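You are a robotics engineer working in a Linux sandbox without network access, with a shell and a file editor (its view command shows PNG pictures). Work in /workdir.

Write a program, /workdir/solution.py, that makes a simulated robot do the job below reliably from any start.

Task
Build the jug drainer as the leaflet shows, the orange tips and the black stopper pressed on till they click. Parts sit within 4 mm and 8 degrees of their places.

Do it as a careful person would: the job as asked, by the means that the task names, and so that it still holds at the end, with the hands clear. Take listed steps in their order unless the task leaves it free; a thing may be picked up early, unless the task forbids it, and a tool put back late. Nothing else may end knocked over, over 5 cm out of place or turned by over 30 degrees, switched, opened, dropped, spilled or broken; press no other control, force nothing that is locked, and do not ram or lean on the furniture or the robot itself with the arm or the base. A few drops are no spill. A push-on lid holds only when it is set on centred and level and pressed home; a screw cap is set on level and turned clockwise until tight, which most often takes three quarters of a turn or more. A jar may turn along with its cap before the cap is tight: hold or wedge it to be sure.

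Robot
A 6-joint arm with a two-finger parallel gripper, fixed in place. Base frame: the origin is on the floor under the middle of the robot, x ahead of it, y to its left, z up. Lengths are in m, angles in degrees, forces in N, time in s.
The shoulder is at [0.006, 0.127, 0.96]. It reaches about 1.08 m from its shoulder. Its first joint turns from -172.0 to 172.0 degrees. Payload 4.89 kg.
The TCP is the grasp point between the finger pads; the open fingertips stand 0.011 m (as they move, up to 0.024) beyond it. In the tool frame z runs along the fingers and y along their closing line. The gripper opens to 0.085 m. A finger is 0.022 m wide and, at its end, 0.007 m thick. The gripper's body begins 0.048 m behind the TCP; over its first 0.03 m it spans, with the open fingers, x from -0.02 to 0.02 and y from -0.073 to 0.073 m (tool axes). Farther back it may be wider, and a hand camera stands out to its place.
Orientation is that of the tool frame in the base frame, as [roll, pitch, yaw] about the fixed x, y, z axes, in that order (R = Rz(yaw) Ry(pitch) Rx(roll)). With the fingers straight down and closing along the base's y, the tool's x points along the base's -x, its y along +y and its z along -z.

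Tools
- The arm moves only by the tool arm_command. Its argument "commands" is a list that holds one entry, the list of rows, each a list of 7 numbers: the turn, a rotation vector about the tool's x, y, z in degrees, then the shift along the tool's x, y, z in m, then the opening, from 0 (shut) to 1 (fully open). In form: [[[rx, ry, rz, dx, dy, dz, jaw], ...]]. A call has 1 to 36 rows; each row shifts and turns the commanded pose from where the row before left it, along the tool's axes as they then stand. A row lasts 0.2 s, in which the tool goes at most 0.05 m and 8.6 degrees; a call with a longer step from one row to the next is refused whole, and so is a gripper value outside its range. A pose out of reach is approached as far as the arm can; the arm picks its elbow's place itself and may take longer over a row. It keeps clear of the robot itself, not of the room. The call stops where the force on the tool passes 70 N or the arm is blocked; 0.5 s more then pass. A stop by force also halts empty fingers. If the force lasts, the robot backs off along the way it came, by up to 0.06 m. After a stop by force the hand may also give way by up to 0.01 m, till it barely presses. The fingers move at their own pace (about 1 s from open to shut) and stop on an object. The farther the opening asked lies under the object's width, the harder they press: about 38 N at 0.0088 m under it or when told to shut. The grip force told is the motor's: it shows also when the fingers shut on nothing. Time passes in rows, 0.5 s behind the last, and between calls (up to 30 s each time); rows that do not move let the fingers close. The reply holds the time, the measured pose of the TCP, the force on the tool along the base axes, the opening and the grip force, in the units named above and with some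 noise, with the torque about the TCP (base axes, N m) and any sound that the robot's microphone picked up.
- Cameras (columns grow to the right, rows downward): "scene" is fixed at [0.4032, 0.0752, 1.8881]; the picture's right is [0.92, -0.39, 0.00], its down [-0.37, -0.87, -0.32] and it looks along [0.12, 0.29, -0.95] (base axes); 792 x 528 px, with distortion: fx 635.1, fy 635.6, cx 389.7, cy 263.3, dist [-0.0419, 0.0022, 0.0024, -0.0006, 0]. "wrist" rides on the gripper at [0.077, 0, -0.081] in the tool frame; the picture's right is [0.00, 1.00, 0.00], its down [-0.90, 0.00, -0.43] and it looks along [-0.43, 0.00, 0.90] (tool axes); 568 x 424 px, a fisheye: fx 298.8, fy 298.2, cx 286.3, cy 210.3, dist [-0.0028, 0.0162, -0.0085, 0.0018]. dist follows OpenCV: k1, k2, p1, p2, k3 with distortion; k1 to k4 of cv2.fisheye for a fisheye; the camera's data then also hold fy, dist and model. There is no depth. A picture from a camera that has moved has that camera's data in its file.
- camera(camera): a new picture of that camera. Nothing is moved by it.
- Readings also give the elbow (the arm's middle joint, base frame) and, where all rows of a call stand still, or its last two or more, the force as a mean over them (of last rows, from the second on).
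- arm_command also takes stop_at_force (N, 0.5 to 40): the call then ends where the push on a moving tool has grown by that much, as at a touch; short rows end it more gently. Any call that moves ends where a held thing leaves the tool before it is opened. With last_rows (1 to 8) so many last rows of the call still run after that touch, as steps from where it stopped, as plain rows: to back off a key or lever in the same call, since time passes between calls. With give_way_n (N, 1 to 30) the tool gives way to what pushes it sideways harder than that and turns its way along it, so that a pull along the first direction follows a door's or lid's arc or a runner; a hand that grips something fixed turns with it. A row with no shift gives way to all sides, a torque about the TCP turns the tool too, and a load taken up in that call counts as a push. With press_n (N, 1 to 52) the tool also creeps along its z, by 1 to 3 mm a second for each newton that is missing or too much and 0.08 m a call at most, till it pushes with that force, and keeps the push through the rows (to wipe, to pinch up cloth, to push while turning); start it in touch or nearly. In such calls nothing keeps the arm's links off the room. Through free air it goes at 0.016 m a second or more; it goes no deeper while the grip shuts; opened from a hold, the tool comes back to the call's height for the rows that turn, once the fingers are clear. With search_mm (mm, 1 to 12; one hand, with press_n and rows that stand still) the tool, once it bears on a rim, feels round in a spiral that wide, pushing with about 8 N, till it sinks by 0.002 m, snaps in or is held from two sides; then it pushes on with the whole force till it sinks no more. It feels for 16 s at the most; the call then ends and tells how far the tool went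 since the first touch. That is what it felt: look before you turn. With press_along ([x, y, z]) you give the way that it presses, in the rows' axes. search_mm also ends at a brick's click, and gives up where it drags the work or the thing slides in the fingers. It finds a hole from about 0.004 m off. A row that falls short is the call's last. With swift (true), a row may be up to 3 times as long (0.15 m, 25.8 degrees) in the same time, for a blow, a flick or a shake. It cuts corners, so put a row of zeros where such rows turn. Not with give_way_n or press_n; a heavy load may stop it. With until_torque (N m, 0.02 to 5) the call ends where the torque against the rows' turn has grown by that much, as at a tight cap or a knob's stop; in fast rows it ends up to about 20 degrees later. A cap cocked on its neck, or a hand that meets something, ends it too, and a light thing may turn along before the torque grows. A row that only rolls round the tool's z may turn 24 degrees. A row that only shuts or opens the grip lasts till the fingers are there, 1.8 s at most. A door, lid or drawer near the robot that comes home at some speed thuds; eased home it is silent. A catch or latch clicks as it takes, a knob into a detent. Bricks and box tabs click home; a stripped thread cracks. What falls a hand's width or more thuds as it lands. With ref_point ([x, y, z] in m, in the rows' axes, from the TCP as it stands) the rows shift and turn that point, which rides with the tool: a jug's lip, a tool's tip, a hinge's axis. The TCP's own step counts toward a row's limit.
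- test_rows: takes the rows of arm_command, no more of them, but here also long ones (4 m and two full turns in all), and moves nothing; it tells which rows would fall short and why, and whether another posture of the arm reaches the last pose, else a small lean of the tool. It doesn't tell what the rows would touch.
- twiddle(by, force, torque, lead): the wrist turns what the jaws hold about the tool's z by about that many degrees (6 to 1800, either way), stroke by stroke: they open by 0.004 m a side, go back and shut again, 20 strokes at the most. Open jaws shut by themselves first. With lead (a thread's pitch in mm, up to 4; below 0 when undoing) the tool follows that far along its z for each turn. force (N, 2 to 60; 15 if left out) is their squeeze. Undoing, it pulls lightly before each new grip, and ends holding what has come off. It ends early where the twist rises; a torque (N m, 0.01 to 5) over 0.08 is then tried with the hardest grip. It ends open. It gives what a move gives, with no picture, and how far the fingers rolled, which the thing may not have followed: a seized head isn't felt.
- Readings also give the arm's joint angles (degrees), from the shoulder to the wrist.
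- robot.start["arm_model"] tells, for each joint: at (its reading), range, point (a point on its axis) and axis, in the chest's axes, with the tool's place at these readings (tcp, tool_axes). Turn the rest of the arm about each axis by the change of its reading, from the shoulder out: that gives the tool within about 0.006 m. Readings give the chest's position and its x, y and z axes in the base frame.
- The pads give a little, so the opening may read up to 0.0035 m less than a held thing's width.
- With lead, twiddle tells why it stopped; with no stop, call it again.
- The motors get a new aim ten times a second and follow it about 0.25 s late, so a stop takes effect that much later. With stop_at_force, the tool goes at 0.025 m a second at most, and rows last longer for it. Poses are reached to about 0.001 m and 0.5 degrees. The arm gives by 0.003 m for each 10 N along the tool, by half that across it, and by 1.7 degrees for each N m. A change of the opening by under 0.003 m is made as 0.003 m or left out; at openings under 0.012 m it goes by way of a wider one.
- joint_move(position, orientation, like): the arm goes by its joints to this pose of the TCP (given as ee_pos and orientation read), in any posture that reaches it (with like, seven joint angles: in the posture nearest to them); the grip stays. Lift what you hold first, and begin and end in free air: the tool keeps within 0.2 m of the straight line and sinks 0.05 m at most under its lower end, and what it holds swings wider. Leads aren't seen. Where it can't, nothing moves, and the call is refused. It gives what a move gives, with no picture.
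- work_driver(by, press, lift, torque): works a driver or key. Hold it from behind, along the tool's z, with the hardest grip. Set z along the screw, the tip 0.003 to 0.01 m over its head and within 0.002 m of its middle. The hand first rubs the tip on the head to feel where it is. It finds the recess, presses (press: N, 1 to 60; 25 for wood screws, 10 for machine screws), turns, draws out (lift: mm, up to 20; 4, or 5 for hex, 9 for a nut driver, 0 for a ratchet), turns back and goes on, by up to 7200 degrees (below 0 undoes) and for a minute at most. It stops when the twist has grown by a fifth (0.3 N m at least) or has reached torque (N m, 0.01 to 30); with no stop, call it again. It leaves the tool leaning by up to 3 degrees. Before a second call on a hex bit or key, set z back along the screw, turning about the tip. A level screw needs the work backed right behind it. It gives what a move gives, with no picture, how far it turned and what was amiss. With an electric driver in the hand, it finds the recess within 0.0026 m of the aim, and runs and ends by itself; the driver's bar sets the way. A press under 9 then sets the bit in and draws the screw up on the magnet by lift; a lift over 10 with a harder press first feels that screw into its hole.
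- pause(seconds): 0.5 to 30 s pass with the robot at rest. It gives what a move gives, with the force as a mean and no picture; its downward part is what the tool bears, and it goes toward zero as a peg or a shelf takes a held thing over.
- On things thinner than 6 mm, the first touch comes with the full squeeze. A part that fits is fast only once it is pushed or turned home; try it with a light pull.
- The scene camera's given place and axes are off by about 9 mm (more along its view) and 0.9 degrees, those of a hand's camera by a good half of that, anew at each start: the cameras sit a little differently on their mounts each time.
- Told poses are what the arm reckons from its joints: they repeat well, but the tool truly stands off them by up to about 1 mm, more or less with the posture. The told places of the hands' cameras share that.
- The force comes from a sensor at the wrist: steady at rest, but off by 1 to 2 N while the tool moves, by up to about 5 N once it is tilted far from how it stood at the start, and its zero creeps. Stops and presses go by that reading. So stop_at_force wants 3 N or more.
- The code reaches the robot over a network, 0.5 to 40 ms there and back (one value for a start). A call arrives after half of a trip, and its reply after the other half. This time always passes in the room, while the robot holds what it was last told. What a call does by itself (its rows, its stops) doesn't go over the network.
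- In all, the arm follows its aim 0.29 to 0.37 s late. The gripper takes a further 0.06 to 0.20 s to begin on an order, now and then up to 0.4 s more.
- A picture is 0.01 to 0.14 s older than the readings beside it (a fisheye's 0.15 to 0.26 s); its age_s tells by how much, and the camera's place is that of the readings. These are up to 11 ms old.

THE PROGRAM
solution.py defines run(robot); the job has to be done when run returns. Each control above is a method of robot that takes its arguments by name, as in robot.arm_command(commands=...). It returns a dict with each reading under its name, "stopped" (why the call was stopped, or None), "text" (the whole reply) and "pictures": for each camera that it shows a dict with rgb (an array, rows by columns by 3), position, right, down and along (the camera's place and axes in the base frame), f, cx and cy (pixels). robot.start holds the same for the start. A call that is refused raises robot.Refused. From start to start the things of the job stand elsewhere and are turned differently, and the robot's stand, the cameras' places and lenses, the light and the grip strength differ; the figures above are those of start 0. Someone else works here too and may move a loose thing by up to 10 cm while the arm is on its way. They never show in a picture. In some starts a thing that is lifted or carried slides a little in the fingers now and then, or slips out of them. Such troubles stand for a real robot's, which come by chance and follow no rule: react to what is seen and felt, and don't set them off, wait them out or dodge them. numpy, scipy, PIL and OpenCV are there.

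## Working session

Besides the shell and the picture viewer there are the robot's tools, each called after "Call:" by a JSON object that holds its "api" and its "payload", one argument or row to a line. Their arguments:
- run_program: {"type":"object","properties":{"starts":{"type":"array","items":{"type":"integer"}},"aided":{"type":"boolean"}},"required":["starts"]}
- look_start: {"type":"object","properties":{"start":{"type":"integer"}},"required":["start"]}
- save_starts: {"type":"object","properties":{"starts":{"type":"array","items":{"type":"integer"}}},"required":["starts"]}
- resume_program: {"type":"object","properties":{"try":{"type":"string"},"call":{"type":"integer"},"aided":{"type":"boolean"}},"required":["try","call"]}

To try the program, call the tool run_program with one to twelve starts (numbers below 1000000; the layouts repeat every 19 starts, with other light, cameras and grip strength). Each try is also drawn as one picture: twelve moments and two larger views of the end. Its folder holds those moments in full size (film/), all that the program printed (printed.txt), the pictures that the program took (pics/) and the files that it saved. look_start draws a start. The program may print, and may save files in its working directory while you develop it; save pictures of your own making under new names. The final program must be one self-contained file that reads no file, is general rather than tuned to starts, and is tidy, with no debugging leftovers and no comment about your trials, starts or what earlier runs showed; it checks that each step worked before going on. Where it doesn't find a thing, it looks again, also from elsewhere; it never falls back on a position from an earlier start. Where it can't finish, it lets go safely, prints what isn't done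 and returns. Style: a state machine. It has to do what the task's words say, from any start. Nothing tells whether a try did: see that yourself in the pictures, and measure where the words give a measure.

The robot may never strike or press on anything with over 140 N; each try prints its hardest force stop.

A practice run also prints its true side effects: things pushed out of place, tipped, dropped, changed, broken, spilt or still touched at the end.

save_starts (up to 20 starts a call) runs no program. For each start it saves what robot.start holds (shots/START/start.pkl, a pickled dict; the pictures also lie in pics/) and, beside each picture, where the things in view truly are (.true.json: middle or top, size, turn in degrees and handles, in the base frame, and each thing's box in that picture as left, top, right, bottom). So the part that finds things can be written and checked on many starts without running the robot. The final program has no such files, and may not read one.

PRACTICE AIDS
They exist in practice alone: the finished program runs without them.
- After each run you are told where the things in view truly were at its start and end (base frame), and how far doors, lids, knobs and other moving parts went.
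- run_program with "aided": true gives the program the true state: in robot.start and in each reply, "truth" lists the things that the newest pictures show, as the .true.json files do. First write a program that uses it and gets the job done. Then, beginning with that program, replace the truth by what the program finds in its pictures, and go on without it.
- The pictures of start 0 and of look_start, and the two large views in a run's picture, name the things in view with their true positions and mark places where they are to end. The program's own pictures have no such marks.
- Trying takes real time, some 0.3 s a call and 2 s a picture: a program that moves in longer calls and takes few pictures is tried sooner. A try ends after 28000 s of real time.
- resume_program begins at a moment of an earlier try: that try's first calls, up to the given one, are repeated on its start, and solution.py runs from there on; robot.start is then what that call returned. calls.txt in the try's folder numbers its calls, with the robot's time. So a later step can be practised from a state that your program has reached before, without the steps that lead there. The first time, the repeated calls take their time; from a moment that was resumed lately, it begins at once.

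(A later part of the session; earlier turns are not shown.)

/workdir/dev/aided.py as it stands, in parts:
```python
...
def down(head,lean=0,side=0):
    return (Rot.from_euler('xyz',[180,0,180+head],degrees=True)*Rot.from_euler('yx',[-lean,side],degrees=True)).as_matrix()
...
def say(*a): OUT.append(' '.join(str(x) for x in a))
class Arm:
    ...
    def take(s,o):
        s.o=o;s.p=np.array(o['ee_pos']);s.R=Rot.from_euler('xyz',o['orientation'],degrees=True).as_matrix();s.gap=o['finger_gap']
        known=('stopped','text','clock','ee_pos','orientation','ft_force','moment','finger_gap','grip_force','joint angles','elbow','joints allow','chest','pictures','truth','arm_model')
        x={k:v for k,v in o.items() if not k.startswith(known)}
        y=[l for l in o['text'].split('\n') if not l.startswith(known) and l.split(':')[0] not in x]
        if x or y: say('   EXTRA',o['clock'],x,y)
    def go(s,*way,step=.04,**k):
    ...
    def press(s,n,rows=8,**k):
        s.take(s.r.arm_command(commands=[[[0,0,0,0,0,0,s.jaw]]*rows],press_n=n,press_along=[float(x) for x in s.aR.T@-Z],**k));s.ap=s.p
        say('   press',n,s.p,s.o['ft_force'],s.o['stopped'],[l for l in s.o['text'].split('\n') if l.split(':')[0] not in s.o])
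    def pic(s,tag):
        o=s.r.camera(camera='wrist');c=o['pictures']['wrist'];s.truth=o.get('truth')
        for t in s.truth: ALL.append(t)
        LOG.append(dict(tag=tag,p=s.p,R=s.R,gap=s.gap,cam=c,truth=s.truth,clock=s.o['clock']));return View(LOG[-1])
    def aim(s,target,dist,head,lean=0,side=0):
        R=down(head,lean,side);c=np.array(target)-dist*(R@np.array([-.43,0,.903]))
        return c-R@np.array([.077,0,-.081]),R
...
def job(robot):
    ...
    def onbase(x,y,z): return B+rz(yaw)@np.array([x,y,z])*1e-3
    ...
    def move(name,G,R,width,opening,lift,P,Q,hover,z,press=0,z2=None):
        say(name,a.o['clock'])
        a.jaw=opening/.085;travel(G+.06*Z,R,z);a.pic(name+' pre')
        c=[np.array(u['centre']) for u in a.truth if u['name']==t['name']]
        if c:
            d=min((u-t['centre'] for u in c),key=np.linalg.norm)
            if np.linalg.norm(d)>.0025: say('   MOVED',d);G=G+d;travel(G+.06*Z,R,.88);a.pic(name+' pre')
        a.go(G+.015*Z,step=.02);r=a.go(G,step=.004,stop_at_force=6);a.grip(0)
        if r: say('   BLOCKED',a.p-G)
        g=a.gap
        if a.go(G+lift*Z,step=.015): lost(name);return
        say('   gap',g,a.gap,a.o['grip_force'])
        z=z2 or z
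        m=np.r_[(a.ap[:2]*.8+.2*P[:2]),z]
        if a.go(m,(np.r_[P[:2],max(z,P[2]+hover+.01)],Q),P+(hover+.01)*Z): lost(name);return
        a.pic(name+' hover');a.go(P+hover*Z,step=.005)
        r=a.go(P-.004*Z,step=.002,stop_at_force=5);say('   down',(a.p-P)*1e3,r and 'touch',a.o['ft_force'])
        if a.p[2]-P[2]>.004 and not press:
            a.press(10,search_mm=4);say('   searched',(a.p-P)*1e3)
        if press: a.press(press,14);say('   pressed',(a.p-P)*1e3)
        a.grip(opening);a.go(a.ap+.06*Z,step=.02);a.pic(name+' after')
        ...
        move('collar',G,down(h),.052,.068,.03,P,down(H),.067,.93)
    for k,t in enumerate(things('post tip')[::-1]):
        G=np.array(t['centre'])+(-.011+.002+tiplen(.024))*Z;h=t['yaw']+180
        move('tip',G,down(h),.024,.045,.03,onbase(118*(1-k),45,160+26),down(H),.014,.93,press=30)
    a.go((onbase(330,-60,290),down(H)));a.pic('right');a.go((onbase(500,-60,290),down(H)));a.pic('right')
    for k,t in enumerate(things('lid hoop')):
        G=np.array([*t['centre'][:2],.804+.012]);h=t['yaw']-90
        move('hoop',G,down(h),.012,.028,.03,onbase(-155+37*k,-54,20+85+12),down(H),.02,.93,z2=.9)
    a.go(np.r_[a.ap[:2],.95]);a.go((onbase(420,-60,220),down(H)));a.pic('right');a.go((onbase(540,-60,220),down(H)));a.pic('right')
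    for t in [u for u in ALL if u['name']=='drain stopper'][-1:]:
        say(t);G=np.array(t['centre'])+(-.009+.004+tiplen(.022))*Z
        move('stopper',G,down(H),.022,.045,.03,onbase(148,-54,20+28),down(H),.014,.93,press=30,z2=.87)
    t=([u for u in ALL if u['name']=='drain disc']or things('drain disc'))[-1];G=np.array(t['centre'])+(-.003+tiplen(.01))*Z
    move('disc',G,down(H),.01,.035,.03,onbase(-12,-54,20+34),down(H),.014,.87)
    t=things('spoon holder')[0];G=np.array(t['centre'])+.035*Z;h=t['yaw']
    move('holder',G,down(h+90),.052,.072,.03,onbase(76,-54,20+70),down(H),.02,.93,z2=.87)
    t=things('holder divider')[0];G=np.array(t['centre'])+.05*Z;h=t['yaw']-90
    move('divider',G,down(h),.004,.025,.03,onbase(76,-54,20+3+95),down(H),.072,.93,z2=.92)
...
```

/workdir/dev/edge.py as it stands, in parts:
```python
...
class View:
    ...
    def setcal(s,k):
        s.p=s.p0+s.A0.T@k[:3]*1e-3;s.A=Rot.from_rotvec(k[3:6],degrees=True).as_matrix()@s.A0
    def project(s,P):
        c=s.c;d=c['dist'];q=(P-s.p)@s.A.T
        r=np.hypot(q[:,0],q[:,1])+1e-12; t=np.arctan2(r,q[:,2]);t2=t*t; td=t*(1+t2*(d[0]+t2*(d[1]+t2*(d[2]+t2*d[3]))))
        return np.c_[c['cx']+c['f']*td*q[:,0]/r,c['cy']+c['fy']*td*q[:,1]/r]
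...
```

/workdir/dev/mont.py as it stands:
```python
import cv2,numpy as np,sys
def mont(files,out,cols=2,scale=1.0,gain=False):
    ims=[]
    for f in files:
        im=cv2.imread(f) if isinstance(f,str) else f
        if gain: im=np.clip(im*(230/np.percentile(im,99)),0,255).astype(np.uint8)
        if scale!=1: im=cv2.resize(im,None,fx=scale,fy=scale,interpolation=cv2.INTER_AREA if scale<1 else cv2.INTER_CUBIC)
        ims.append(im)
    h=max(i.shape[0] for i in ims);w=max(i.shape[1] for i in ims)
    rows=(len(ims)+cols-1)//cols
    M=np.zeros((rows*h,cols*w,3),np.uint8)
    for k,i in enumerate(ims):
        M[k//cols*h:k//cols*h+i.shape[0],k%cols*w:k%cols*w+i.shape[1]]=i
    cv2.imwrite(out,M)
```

```bash
cd /workdir; ls runs; cat runs/008_start1/o.txt | cut -c1-200
```

```text
002_start1
003_start0
004_start0
005_start0
006_start0
007_start6
008_start1
008_start18
008_start2
008_start9
   EXTRA 1.7 {'mean force': [-1.31, -0.86, 0.5]} []
   EXTRA 4.4 {'mean force': [-0.17, -0.08, -0.15]} []
   EXTRA 8.0 {'mean force': [-0.35, -0.39, 0.58]} []
   EXTRA 11.3 {'mean force': [0.17, -0.34, 0.64]} []
   EXTRA 14.6 {'mean force': [-0.41, -0.85, 0.71]} []
cal [ 2.99 -1.95  2.5   0.44 -0.64  0.21 -0.6  -0.89 -0.57  0.05]
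   EXTRA 18.0 {'mean force': [-0.55, -0.83, 0.59]} []
   EXTRA 19.7 {'mean force': [-0.66, -0.05, 0.11]} []
post 19.7
   EXTRA 23.3 {'mean force': [0.26, -0.34, 0.35]} []
   EXTRA 25.0 {'mean force': [0.16, -0.21, 0.11]} []
   EXTRA 28.0 {'mean force': [-0.37, -0.27, 0.26]} []
   EXTRA 29.7 {'mean force': [-0.12, -0.12, -0.66]} []
   gap 0.016 0.016 26.2
   EXTRA 33.3 {'mean force': [0.07, -0.38, 0.64]} []
   down [0.08 0.04 0.57] touch [0.3, -0.8, 1.6]
   EXTRA 40.3 {'mean force': [0.06, -0.45, 0.86]} []
   EXTRA 42.1 {'mean force': [-0.13, 0.13, -0.04]} []
post 42.1
   EXTRA 46.5 {'mean force': [-0.21, -0.48, 0.44]} []
   off [-1.3 -1.1 -0.4] [-0.5, -0.5, 0.4]
   EXTRA 48.2 {'mean force': [-0.1, -0.04, 1.06]} []
   EXTRA 51.4 {'mean force': [0.39, -0.43, 0.69]} []
   EXTRA 53.0 {'mean force': [0.52, -0.52, -0.08]} []
   gap 0.016 0.016 27.1
   EXTRA 56.5 {'mean force': [0.73, -0.45, 0.29]} []
   off [ 1.41  0.71 -0.33] [0.5, -0.9, 0.5]
   down [0.91 0.71 0.97] touch [-0.2, -0.7, 1.3]
   EXTRA 63.0 {'mean force': [-0.14, -0.55, 0.65]} []
   EXTRA 64.7 {'mean force': [-0.13, -1.08, -0.19]} []
post 64.7
   EXTRA 68.8 {'mean force': [0.41, -0.36, 0.81]} []
   off [-1.7 -1.5 -0.2] [0.7, -0.7, 0.9]
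   EXTRA 70.5 {'mean force': [0.27, -0.25, 0.52]} []
   EXTRA 73.7 {'mean force': [0.05, -0.67, 0.97]} []
   EXTRA 75.4 {'mean force': [0.52, -0.65, 0.13]} []
   gap 0.016 0.016 26.7
   EXTRA 78.5 {'mean force': [0.27, -0.8, 0.38]} []
   down [1.03 0.47 0.57] touch [0.5, 0.2, 2.1]
   EXTRA 85.1 {'mean force': [0.54, 0.01, 1.37]} []
   EXTRA 87.0 {'mean force': [-0.23, -1.02, 0.2]} []
collar 87.0
   EXTRA 90.1 {'mean force': [-0.14, -0.4, 0.57]} []
   EXTRA 91.9 {'mean force': [-0.65, -0.39, 0.4]} []
   EXTRA 95.5 {'mean force': [-0.47, -0.85, 0.96]} []
   EXTRA 97.0 {'mean force': [-0.18, -1.04, 0.21]} []
   gap 0.052 0.052 26.0
   EXTRA 101.1 {'mean force': [0.0, -1.01, 0.33]} []
   down [ 0.68  1.24 -4.43] None [1.0, 0.0, 0.2]
   EXTRA 111.8 {'mean force': [0.78, -0.05, 0.5]} []
   EXTRA 113.7 {'mean force': [-0.22, -1.05, 0.62]} []
collar 113.7
   EXTRA 118.4 {'mean force': [-0.45, 0.12, 0.44]} []
   off [-1.3  -0.8  -0.68] [-0.6, -0.2, 0.9]
   EXTRA 120.1 {'mean force': [-0.57, -0.34, 0.79]} []
   EXTRA 123.8 {'mean force': [0.05, 0.12, 0.57]} []
   EXTRA 125.2 {'mean force': [-0.56, -0.95, -0.09]} []
   gap 0.052 0.052 26.8
   EXTRA 129.1 {'mean force': [-0.35, -0.28, 0.67]} []
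   off [1.21 1.81 0.07] [-0.5, -0.2, 1.3]
   down [ 0.01 -0.09 -4.53] None [-0.6, -0.1, 0.6]
   EXTRA 139.8 {'mean force': [-0.59, -0.23, 0.79]} []
   EXTRA 141.7 {'mean force': [-0.36, -0.5, 0.0]} []
collar 141.7
   EXTRA 146.2 {'mean force': [-0.76, -0.06, -0.06]} []
   off [-1.5  -2.1  -0.38] [-1.0, -0.2, 0.2]
   EXTRA 148.0 {'mean force': [-0.42, -0.15, 0.87]} []
   EXTRA 151.6 {'mean force': [-0.78, -0.62, 0.61]} []
   EXTRA 153.3 {'mean force': [-0.56, -0.53, -0.54]} []
   gap 0.052 0.052 26.6
   EXTRA 157.0 {'mean force': [0.13, -0.36, 0.64]} []
   off [0.93 1.37 0.17] [-0.2, -0.2, 1.1]
   down [-0.27 -0.13 -4.83] None [-0.3, -0.3, 0.5]
   EXTRA 167.7 {'mean force': [-0.28, -0.22, 0.88]} []
   EXTRA 169.6 {'mean force': [-0.31, -0.6, 0.15]} []
tip 169.6
   EXTRA 172.9 {'mean force': [0.6, -0.26, 0.42]} []
   EXTRA 174.6 {'mean force': [-0.27, -0.25, 0.37]} []
   EXTRA 177.8 {'mean force': [0.4, -0.83, 0.33]} []
   EXTRA 179.5 {'mean force': [-0.2, -0.55, -0.07]} []
   gap 0.0212 0.0212 26.6
   EXTRA 183.6 {'mean force': [-0.25, -0.35, 0.92]} []
   down [0.88 0.94 6.37] touch [0.1, -0.2, 1.6]
   EXTRA 190.4 {'mean force': [-0.14, -0.16, 19.54], 'heard': 'snap'} []
   press 30 [0.58 0.33 0.88] [-0.1, -0.4, 21.6] None []
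   pressed [  2.08   1.54 -13.83]
   EXTRA 192.7 {'mean force': [-0.24, -0.71, 0.89]} []
   EXTRA 194.4 {'mean force': [0.03, -0.89, 0.42]} []
   off [ -1.1  -0.8 -10.2] [0.3, -1.1, 0.1]
tip 194.4
   EXTRA 199.1 {'mean force': [0.07, -0.32, 0.42]} []
   off [-1.1  -1.4  -0.56] [-0.2, -0.5, 0.7]
   EXTRA 200.8 {'mean force': [-0.32, 0.02, 0.67]} []
   EXTRA 204.0 {'mean force': [-0.35, -1.08, 1.04]} []
   EXTRA 205.7 {'mean force': [-0.26, -0.13, 0.43]} []
   gap 0.0212 0.0212 26.7
   EXTRA 209.6 {'mean force': [-0.14, -0.72, 0.82]} []
   down [1.11 1.61 7.27] touch [-0.6, -0.5, 0.7]
   EXTRA 216.3 {'mean force': [-0.07, -0.28, 19.52], 'heard': 'snap'} []
   press 30 [0.49 0.41 0.88] [0.0, 0.1, 23.4] None []
   pressed [  2.31   1.51 -12.33]
   EXTRA 218.6 {'mean force': [-0.31, 0.13, 0.51]} []
   EXTRA 220.5 {'mean force': [-0.57, -0.01, 0.0]} []
   off [ -1.9  -0.3 -10.5] [-0.4, 0.4, -0.4]
tip 220.5
   EXTRA 225.0 {'mean force': [-0.02, 0.04, 0.42]} []
   off [-0.7  -1.8   0.14] [0.2, -0.3, 0.5]
   EXTRA 226.8 {'mean force': [-0.69, 0.52, 0.98]} []
   EXTRA 229.9 {'mean force': [0.06, -1.02, 1.31]} []
   EXTRA 231.4 {'mean force': [0.07, -0.5, 0.12]} []
   gap 0.0212 0.0212 26.7
   EXTRA 235.3 {'mean force': [-0.01, 0.13, 0.57]} []
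   down [1.03 1.27 6.77] touch [-0.5, 0.0, 1.0]
   EXTRA 242.1 {'mean force': [0.02, -0.51, 19.1], 'heard': 'snap'} []
   press 30 [0.4  0.49 0.88] [0.5, -0.2, 22.6] None []
   pressed [  1.53   1.77 -13.33]
   EXTRA 244.7 {'mean force': [0.65, -0.23, 0.21]} []
   EXTRA 246.3 {'mean force': [-0.6, -0.35, 0.4]} []
   off [ -0.6  -1.3 -10.8] [-0.4, -0.2, 0.3]
   EXTRA 249.9 {'mean force': [-0.06, -0.25, 0.4]} []
   off [0.17 1.09 1.17] [-0.3, 0.5, -0.3]
   EXTRA 252.0 {'mean force': [-0.16, -0.42, 1.03]} []
hoop 252.0
   EXTRA 255.7 {'mean force': [0.04, -0.47, 0.68]} []
   EXTRA 257.4 {'mean force': [-0.16, -0.65, 0.37]} []
   EXTRA 260.4 {'mean force': [-0.33, -0.61, 1.4]} []
   EXTRA 261.9 {'mean force': [0.35, -0.76, 0.4]} []
   gap 0.0115 0.0115 26.6
   EXTRA 265.6 {'mean force': [0.0, -0.16, 0.22]} []
   off [-0.44 -1.4  -0.43] [-0.3, -0.5, 0.4]
   down [0.36 0.8  0.87] touch [0.1, -0.8, 1.5]
   EXTRA 271.2 {'mean force': [0.17, -0.8, 1.1]} []
   EXTRA 272.9 {'mean force': [-0.25, -0.69, 0.24]} []
hoop 272.9
   EXTRA 277.2 {'mean force': [0.29, 0.04, 0.53]} []
   EXTRA 278.9 {'mean force': [-0.04, -0.74, 0.81]} []
   EXTRA 282.1 {'mean force': [-0.16, 0.31, 0.73]} []
   EXTRA 283.6 {'mean force': [-0.08, -0.62, 0.23]} []
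   gap 0.0115 0.0115 26.6
   EXTRA 287.5 {'mean force': [0.19, -0.02, 0.16]} []
   down [0.22 0.25 0.97] touch [0.0, -0.3, 1.5]
   EXTRA 293.2 {'mean force': [-0.3, -0.44, 1.14]} []
   EXTRA 294.9 {'mean force': [-0.47, -0.79, 0.55]} []
hoop 294.9
   EXTRA 299.2 {'mean force': [-0.34, -0.59, 1.18]} []
   off [0.4 0.4 1.4] [-0.9, -0.7, 1.8]
   EXTRA 300.9 {'mean force': [0.47, -0.1, 0.63]} []
   EXTRA 304.1 {'mean force': [-0.4, -0.53, 1.29]} []
   EXTRA 305.8 {'mean force': [-0.66, -0.57, -0.31]} []
   gap 0.0115 0.0121 26.8
   EXTRA 309.7 {'mean force': [0.35, -0.47, 0.14]} []
   down [0.37 0.29 7.57] touch [0.0, -0.3, 1.3]
   EXTRA 330.5 {'mean force': [0.56, 0.19, 7.81], 'the tool went since the first touch': [-0.0045, 0.0014, -0.0035]} []
   press 10 [0.35 0.39 0.83] [0.6, -0.3, 7.5] None []
   searched [-4.03  1.29  4.07]
   EXTRA 332.2 {'mean force': [0.15, -0.61, 0.69]} []
   EXTRA 334.1 {'mean force': [-0.5, -0.67, 0.42]} []
   off [-1.3 -0.3 -3.5] [-0.3, -0.6, 0.6]
   EXTRA 335.6 {'mean force': [0.03, -0.93, 1.17]} []
   EXTRA 339.3 {'mean force': [0.39, -0.41, 0.59]} []
   off [ 2.8   2.67 -0.03] [0.0, 0.0, 0.2]
   EXTRA 341.0 {'mean force': [-0.72, -0.36, 0.75]} []
{'name': 'drain stopper', 'centre': [0.725, -0.034, 0.722], 'size': [0.024, 0.024, 0.019], 'yaw': 47.0, 'tilt': 90, 'foot_top_z': [0.708, 0.736]}
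stopper 341.0
   EXTRA 344.1 {'mean force': [-0.21, -0.3, 0.66]} []
   EXTRA 345.8 {'mean force': [0.2, -0.66, 0.46]} []
   EXTRA 349.0 {'mean force': [-0.97, -0.02, 3.26]} []
   EXTRA 350.7 {'mean force': [-0.58, -0.66, -0.35]} []
   gap 0.0167 0.0167 26.7
   EXTRA 354.4 {'mean force': [0.38, -0.38, 0.72]} []
   off [-1.89 -2.52  0.27] [-0.2, -0.7, 1.3]
   off [-0.09 -0.32  2.27] [-3.4, -1.4, 7.7]
   down [ 0.11 -0.12 16.37] touch [-0.9, 0.2, 1.7]
   EXTRA 360.4 {'mean force': [-3.37, -0.74, 25.94]} []
   press 30 [0.53 0.24 0.77] [-0.6, -1.0, 28.7] None []
   pressed [ 2.61  0.88 12.67]
   EXTRA 362.9 {'mean force': [-0.49, -0.25, 1.24]} []
   EXTRA 364.8 {'mean force': [-0.55, -0.59, 0.56]} []
   off [ -2.8  -0.7 -11.1] [-0.5, -0.5, 0.4]
disc 364.8
   EXTRA 368.5 {'mean force': [-0.17, -0.99, 0.61]} []
   off [2.   1.3  0.41] [-0.7, -1.0, 1.2]
   EXTRA 370.2 {'mean force': [0.09, -0.33, 1.5]} []
   EXTRA 373.4 {'mean force': [-0.14, -0.02, 2.58]} []
   EXTRA 374.7 {'mean force': [-0.51, -0.27, 0.65]} []
   STOP stopped in row 5: the held thing left the tool; the commanded pose is now the measured one 374.7 [0.77 0.01 0.78]
   EXTRA 377.0 {'mean force': [-0.18, -0.23, 0.22]} []
   EXTRA 379.1 {'mean force': [-0.48, -0.76, 0.23]} []
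   LOST [([0.775, 0.008, 0.728], 13)]
holder 379.1
   EXTRA 383.8 {'mean force': [-0.15, -0.26, 0.31]} []
   EXTRA 385.5 {'mean force': [0.34, -0.4, 0.73]} []
   EXTRA 389.4 {'mean force': [0.02, -0.27, 1.53]} []
   EXTRA 390.9 {'mean force': [0.11, -0.3, 0.21]} []
   gap 0.052 0.052 27.0
   EXTRA 395.1 {'mean force': [-0.08, -1.24, -0.14]} []
   down [ 0.29  0.09 13.27] touch [0.2, 1.4, 0.7]
   EXTRA 401.4 {'mean force': [0.32, 0.59, 5.66], 'the tool went since the first touch': [0.001, 0.0009, -0.0123]} []
   press 10 [0.48 0.28 0.8 ] [-0.6, -0.7, 0.3] stopped in row 8: it sank and bears again, or is held from two sides; the commanded pose is now the measured one []
   searched [1.19 0.89 1.17]
   EXTRA 402.9 {'mean force': [-0.64, -0.8, 0.44]} []
   EXTRA 404.8 {'mean force': [-0.22, -0.86, 0.43]} []
divider 404.8
   EXTRA 408.1 {'mean force': [0.24, -0.73, 0.97]} []
   EXTRA 409.9 {'mean force': [-0.07, -0.89, 0.84]} []
   EXTRA 413.0 {'mean force': [-1.24, -0.34, 1.44]} []
   EXTRA 414.5 {'mean force': [-0.77, -0.09, 0.27]} []
   gap 0.004 0.004 23.1
   EXTRA 417.6 {'mean force': [-0.43, -0.7, 0.35]} []
   down [0.09 0.19 1.77] touch [-0.1, 0.0, 1.1]
   EXTRA 428.4 {'mean force': [-0.11, 0.1, 0.67]} []
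   EXTRA 430.1 {'mean force': [-0.52, -0.58, 0.62]} []
   EXTRA 432.1 {'mean force': [-0.9, -0.93, 0.55]} []
```

```bash
cd /workdir; for s in 2 9 18; do echo == $s; grep -E "^cal|heard|STOP|LOST|MOVED|BLOCK|searched|stopper'" runs/008_start$s/o.txt | cut -c1-170; grep -A12 "^stopper" runs/008_start$s/o.txt | grep -E "gap|down|pressed"; done; cd dev; cat > t.py <<'E'
from edge import *
from mont import mont
ims=[]
for s in (1,2,9,18):
    L=pickle.load(open(f'../runs/008_start{s}/log.pkl','rb'))
    g=lambda l:l['cam']['rgb'][90:330,164:404,::-1].copy()
    seen={l['tag']:l for l in L}
    ims+=[g(seen[k]) if k in seen else np.ones((9,9,3),np.uint8) for k in('stopper pre','stopper hover','stopper after','disc pre','disc hover','disc after','tip after')]
    print(s,[t for t in L[-1]['truth'] if 'stopper' in t['name']])
mont(ims,'../view/a.png',7,1.1,True)
E
python3 t.py
```

```text
== 2
cal [-1.82 -5.26 -7.98 -0.14 -0.28 -0.06 -0.48 -0.61 -0.71  0.01]
   EXTRA 183.3 {'mean force': [-0.08, -0.02, 24.34], 'heard': 'snap'} []
   EXTRA 208.7 {'mean force': [-0.02, -0.22, 24.19], 'heard': 'snap'} []
   EXTRA 233.8 {'mean force': [0.06, -0.35, 24.31], 'heard': 'snap'} []
   searched [ 4.8   1.18 -1.39]
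   EXTRA 342.4 {'heard': 'thud'} []
   STOP stopped in row 15: the held thing left the tool; the commanded pose is now the measured one 342.4 [0.48 0.49 0.84]
   LOST [([0.467, 0.501, 0.743], 132)]
   searched [ 0.51  0.19 12.71]
   searched [-1.79 -6.21  3.21]
== 9
cal [ 2.41 -1.47  3.03  0.12 -0.32 -0.33  0.31  0.33 -2.    0.14]
   EXTRA 185.4 {'mean force': [0.21, -0.34, 19.61], 'heard': 'snap'} []
   EXTRA 210.7 {'mean force': [0.32, -0.19, 20.01], 'heard': 'snap'} []
   EXTRA 236.1 {'mean force': [0.35, -0.21, 19.84], 'heard': 'snap'} []
== 18
cal [ 1.5  -1.46 -6.92  0.16  0.42  0.03 -0.63 -0.53 -0.26  0.49]
   MOVED [0.04 0.05 0.  ]
   EXTRA 188.6 {'mean force': [-0.12, 0.12, 17.68], 'heard': 'snap'} []
   EXTRA 214.5 {'mean force': [-0.09, 0.0, 20.73], 'heard': 'snap'} []
   EXTRA 239.6 {'mean force': [-0.04, 0.2, 21.01], 'heard': 'snap'} []
1 []
2 []
9 []
18 []
```

View /workdir/view/a.png

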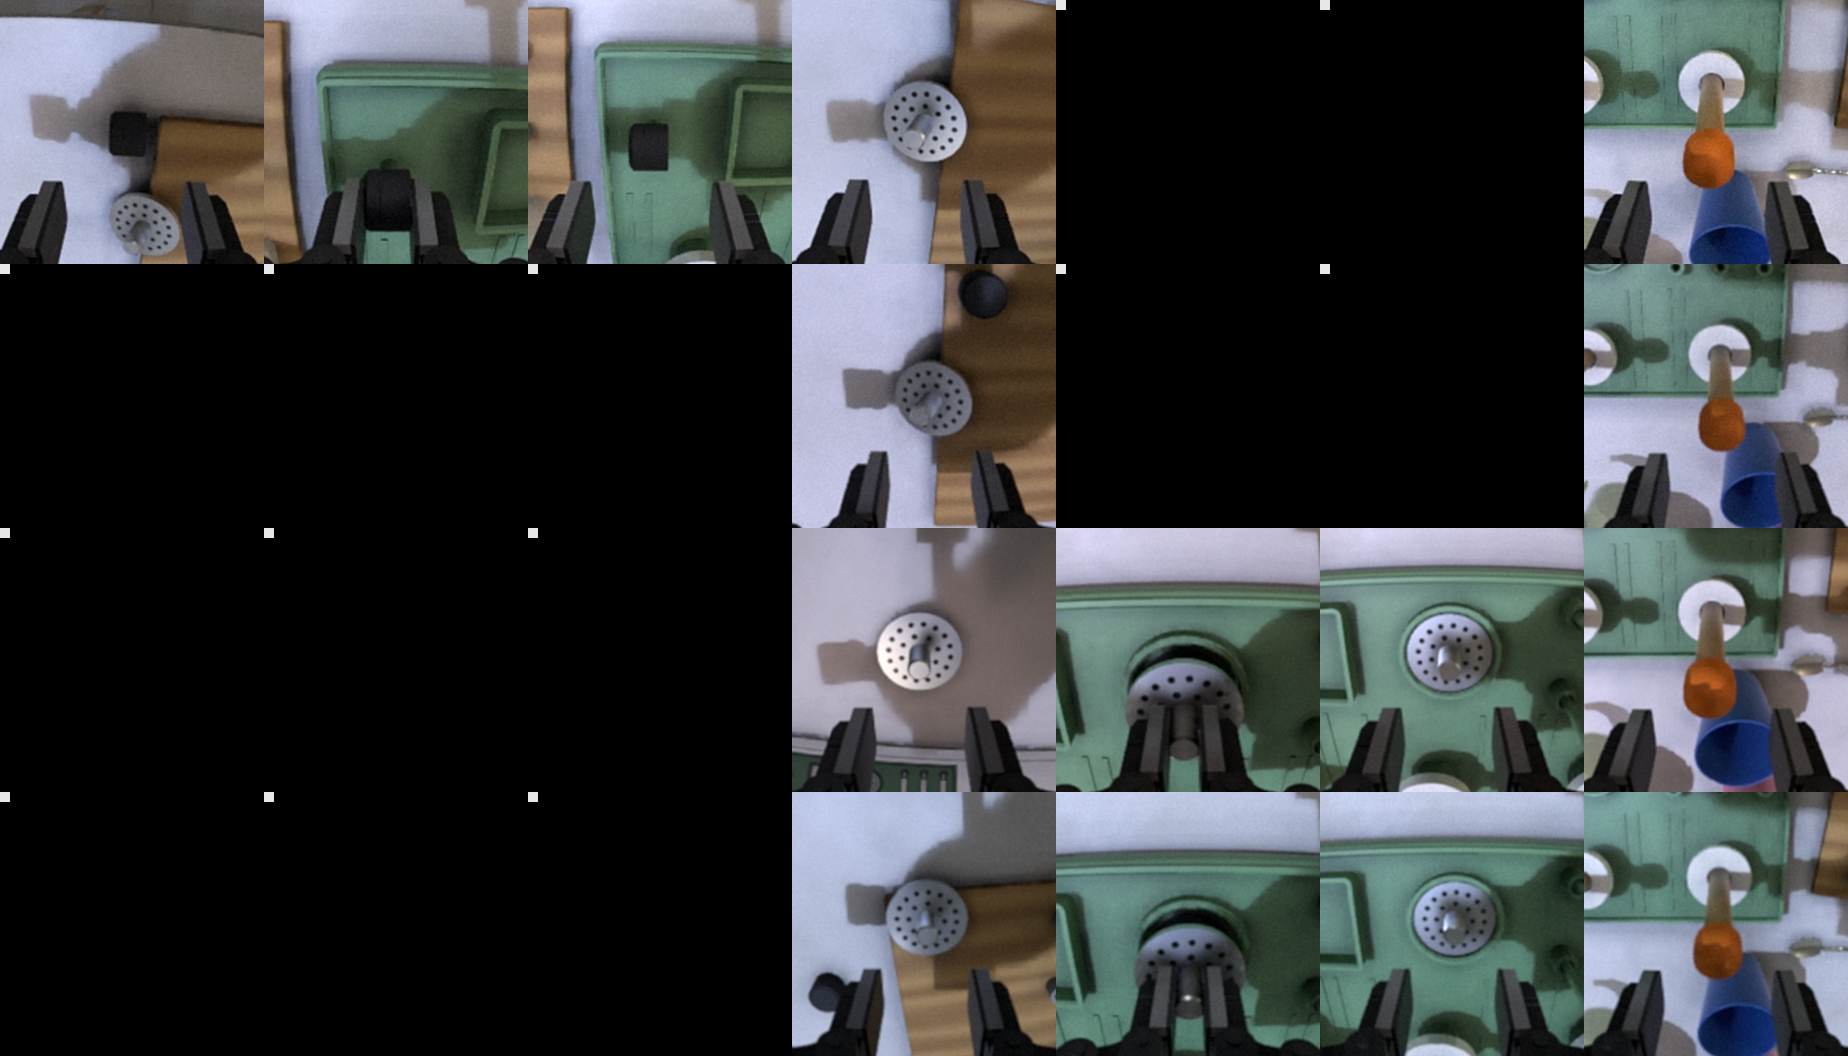

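```bash
cd /workdir/dev; cat > slides.py <<'E'
from edge import *
import sys,glob
N=dict(post='jug post',collar='splash collar',tip='post tip',hoop='lid hoop',disc='drain disc',holder='spoon holder',divider='holder divider',stopper='drain stopper')
NOM=dict(post=-30,collar=-17.5,tip=-15,hoop=-52,disc=-21,holder=-35,divider=-50,stopper=-19)
for d in sys.argv[1:]:
    L=pickle.load(open(d+'/log.pkl','rb'));s=d[-8:]+': ';n=0
    for i,l in enumerate(L):
        w=l['tag'].split()
        if len(w)>1 and w[1] in('hover','lost'):
            c=[t for t in l['truth'] if t['name']==N[w[0]]]
            if not c: s+=f' {w[0]}:?';continue
            t=min(c,key=lambda t:np.linalg.norm(t['centre']-l['p']));e=(t['centre']-l['p'])*1e3-NOM[w[0]]*Z
            if w[1]=='lost':
                if L[i-1]['tag']!=l['tag']: s+=f" LOST {w[0]} t={l['clock']} tcp{l['p'].round(2)}"
                else: s+=f" ->{t['centre']} tilt {t['tilt']};"
            elif np.abs(e).max()>2.4 or t['tilt']>1: s+=f" {w[0]}{e.round(0)} tilt {t['tilt']};"
    o=open(d+'/o.txt').read().split('\n');cur=''
    for x in o:
        if x[:1].isalpha(): cur=x
        if 'MOVED' in x or 'BLOCK' in x: s+=f' [{cur} {x.strip()}]'
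    print(s)
E
python3 slides.py ../runs/008_start*
cd ..; python3 - <<'E'
s=open('dev/aided.py').read()
s=s.replace("'arm_model')","'arm_model','mean force')")
s=s.replace("""    a.go(np.r_[a.ap[:2],.95]);a.go((onbase(420,-60,220),down(H)));a.pic('right');a.go((onbase(540,-60,220),down(H)));a.pic('right')
""","""    a.go(np.r_[a.ap[:2],.95]);a.go((onbase(420,-60,220),down(H)));v1=a.pic('right');a.go((onbase(540,-60,220),down(H)));v=a.pic('right')
    gx,gy=np.meshgrid(np.arange(330,660,2),np.arange(-135,130,2));Q=np.array([onbase(x,y,14) for x,y in zip(gx.ravel(),gy.ravel())]);sc=0
    for w in(v1,v):
        w.setcal(cal);px=w.project(Q).astype(np.float32).reshape(*gx.shape,2);im=cv2.remap(w.img.max(2),px[...,0],px[...,1],1)
        sc=sc+np.log(cv2.blur(im,(27,27))+10)-np.log(cv2.blur(im,(7,7))+10)
    S=Q[np.argmax(sc)];say('stopperat',S);a.jaw=1
    for h,l in[(0,-15),(0,25),(60,25)]: a.go(a.aim(S,.2,H+h,l));a.pic('stopper look')
    a.go(np.r_[a.ap[:2],.93])
""")
s=s.replace("for t in [u for u in ALL if u['name']=='drain stopper'][-1:]:","for t in [u for u in ALL if u['name']=='drain stopper' and u['tilt']<5][-1:]:")
s=s.replace("a.press(press,14)","a.press(press,10)")
open('dev/aided.py','w').write(s)
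E
cat dev/edge.py dev/aided.py > solution.py; python3 -m py_compile solution.py
```

```text
8_start1:  hoop[-1. -1. -6.] tilt 1; stopper:? LOST disc t=374.7 tcp[0.77 0.01 0.78] ->[0.775, 0.008, 0.728] tilt 13;
_start18:  [tip 166.3 MOVED [0.04 0.05 0.  ]]
8_start2:  LOST disc t=342.4 tcp[0.48 0.49 0.84] ->[0.467, 0.501, 0.743] tilt 132; holder[  2.   1. -12.] tilt 1;
8_start9: 
```

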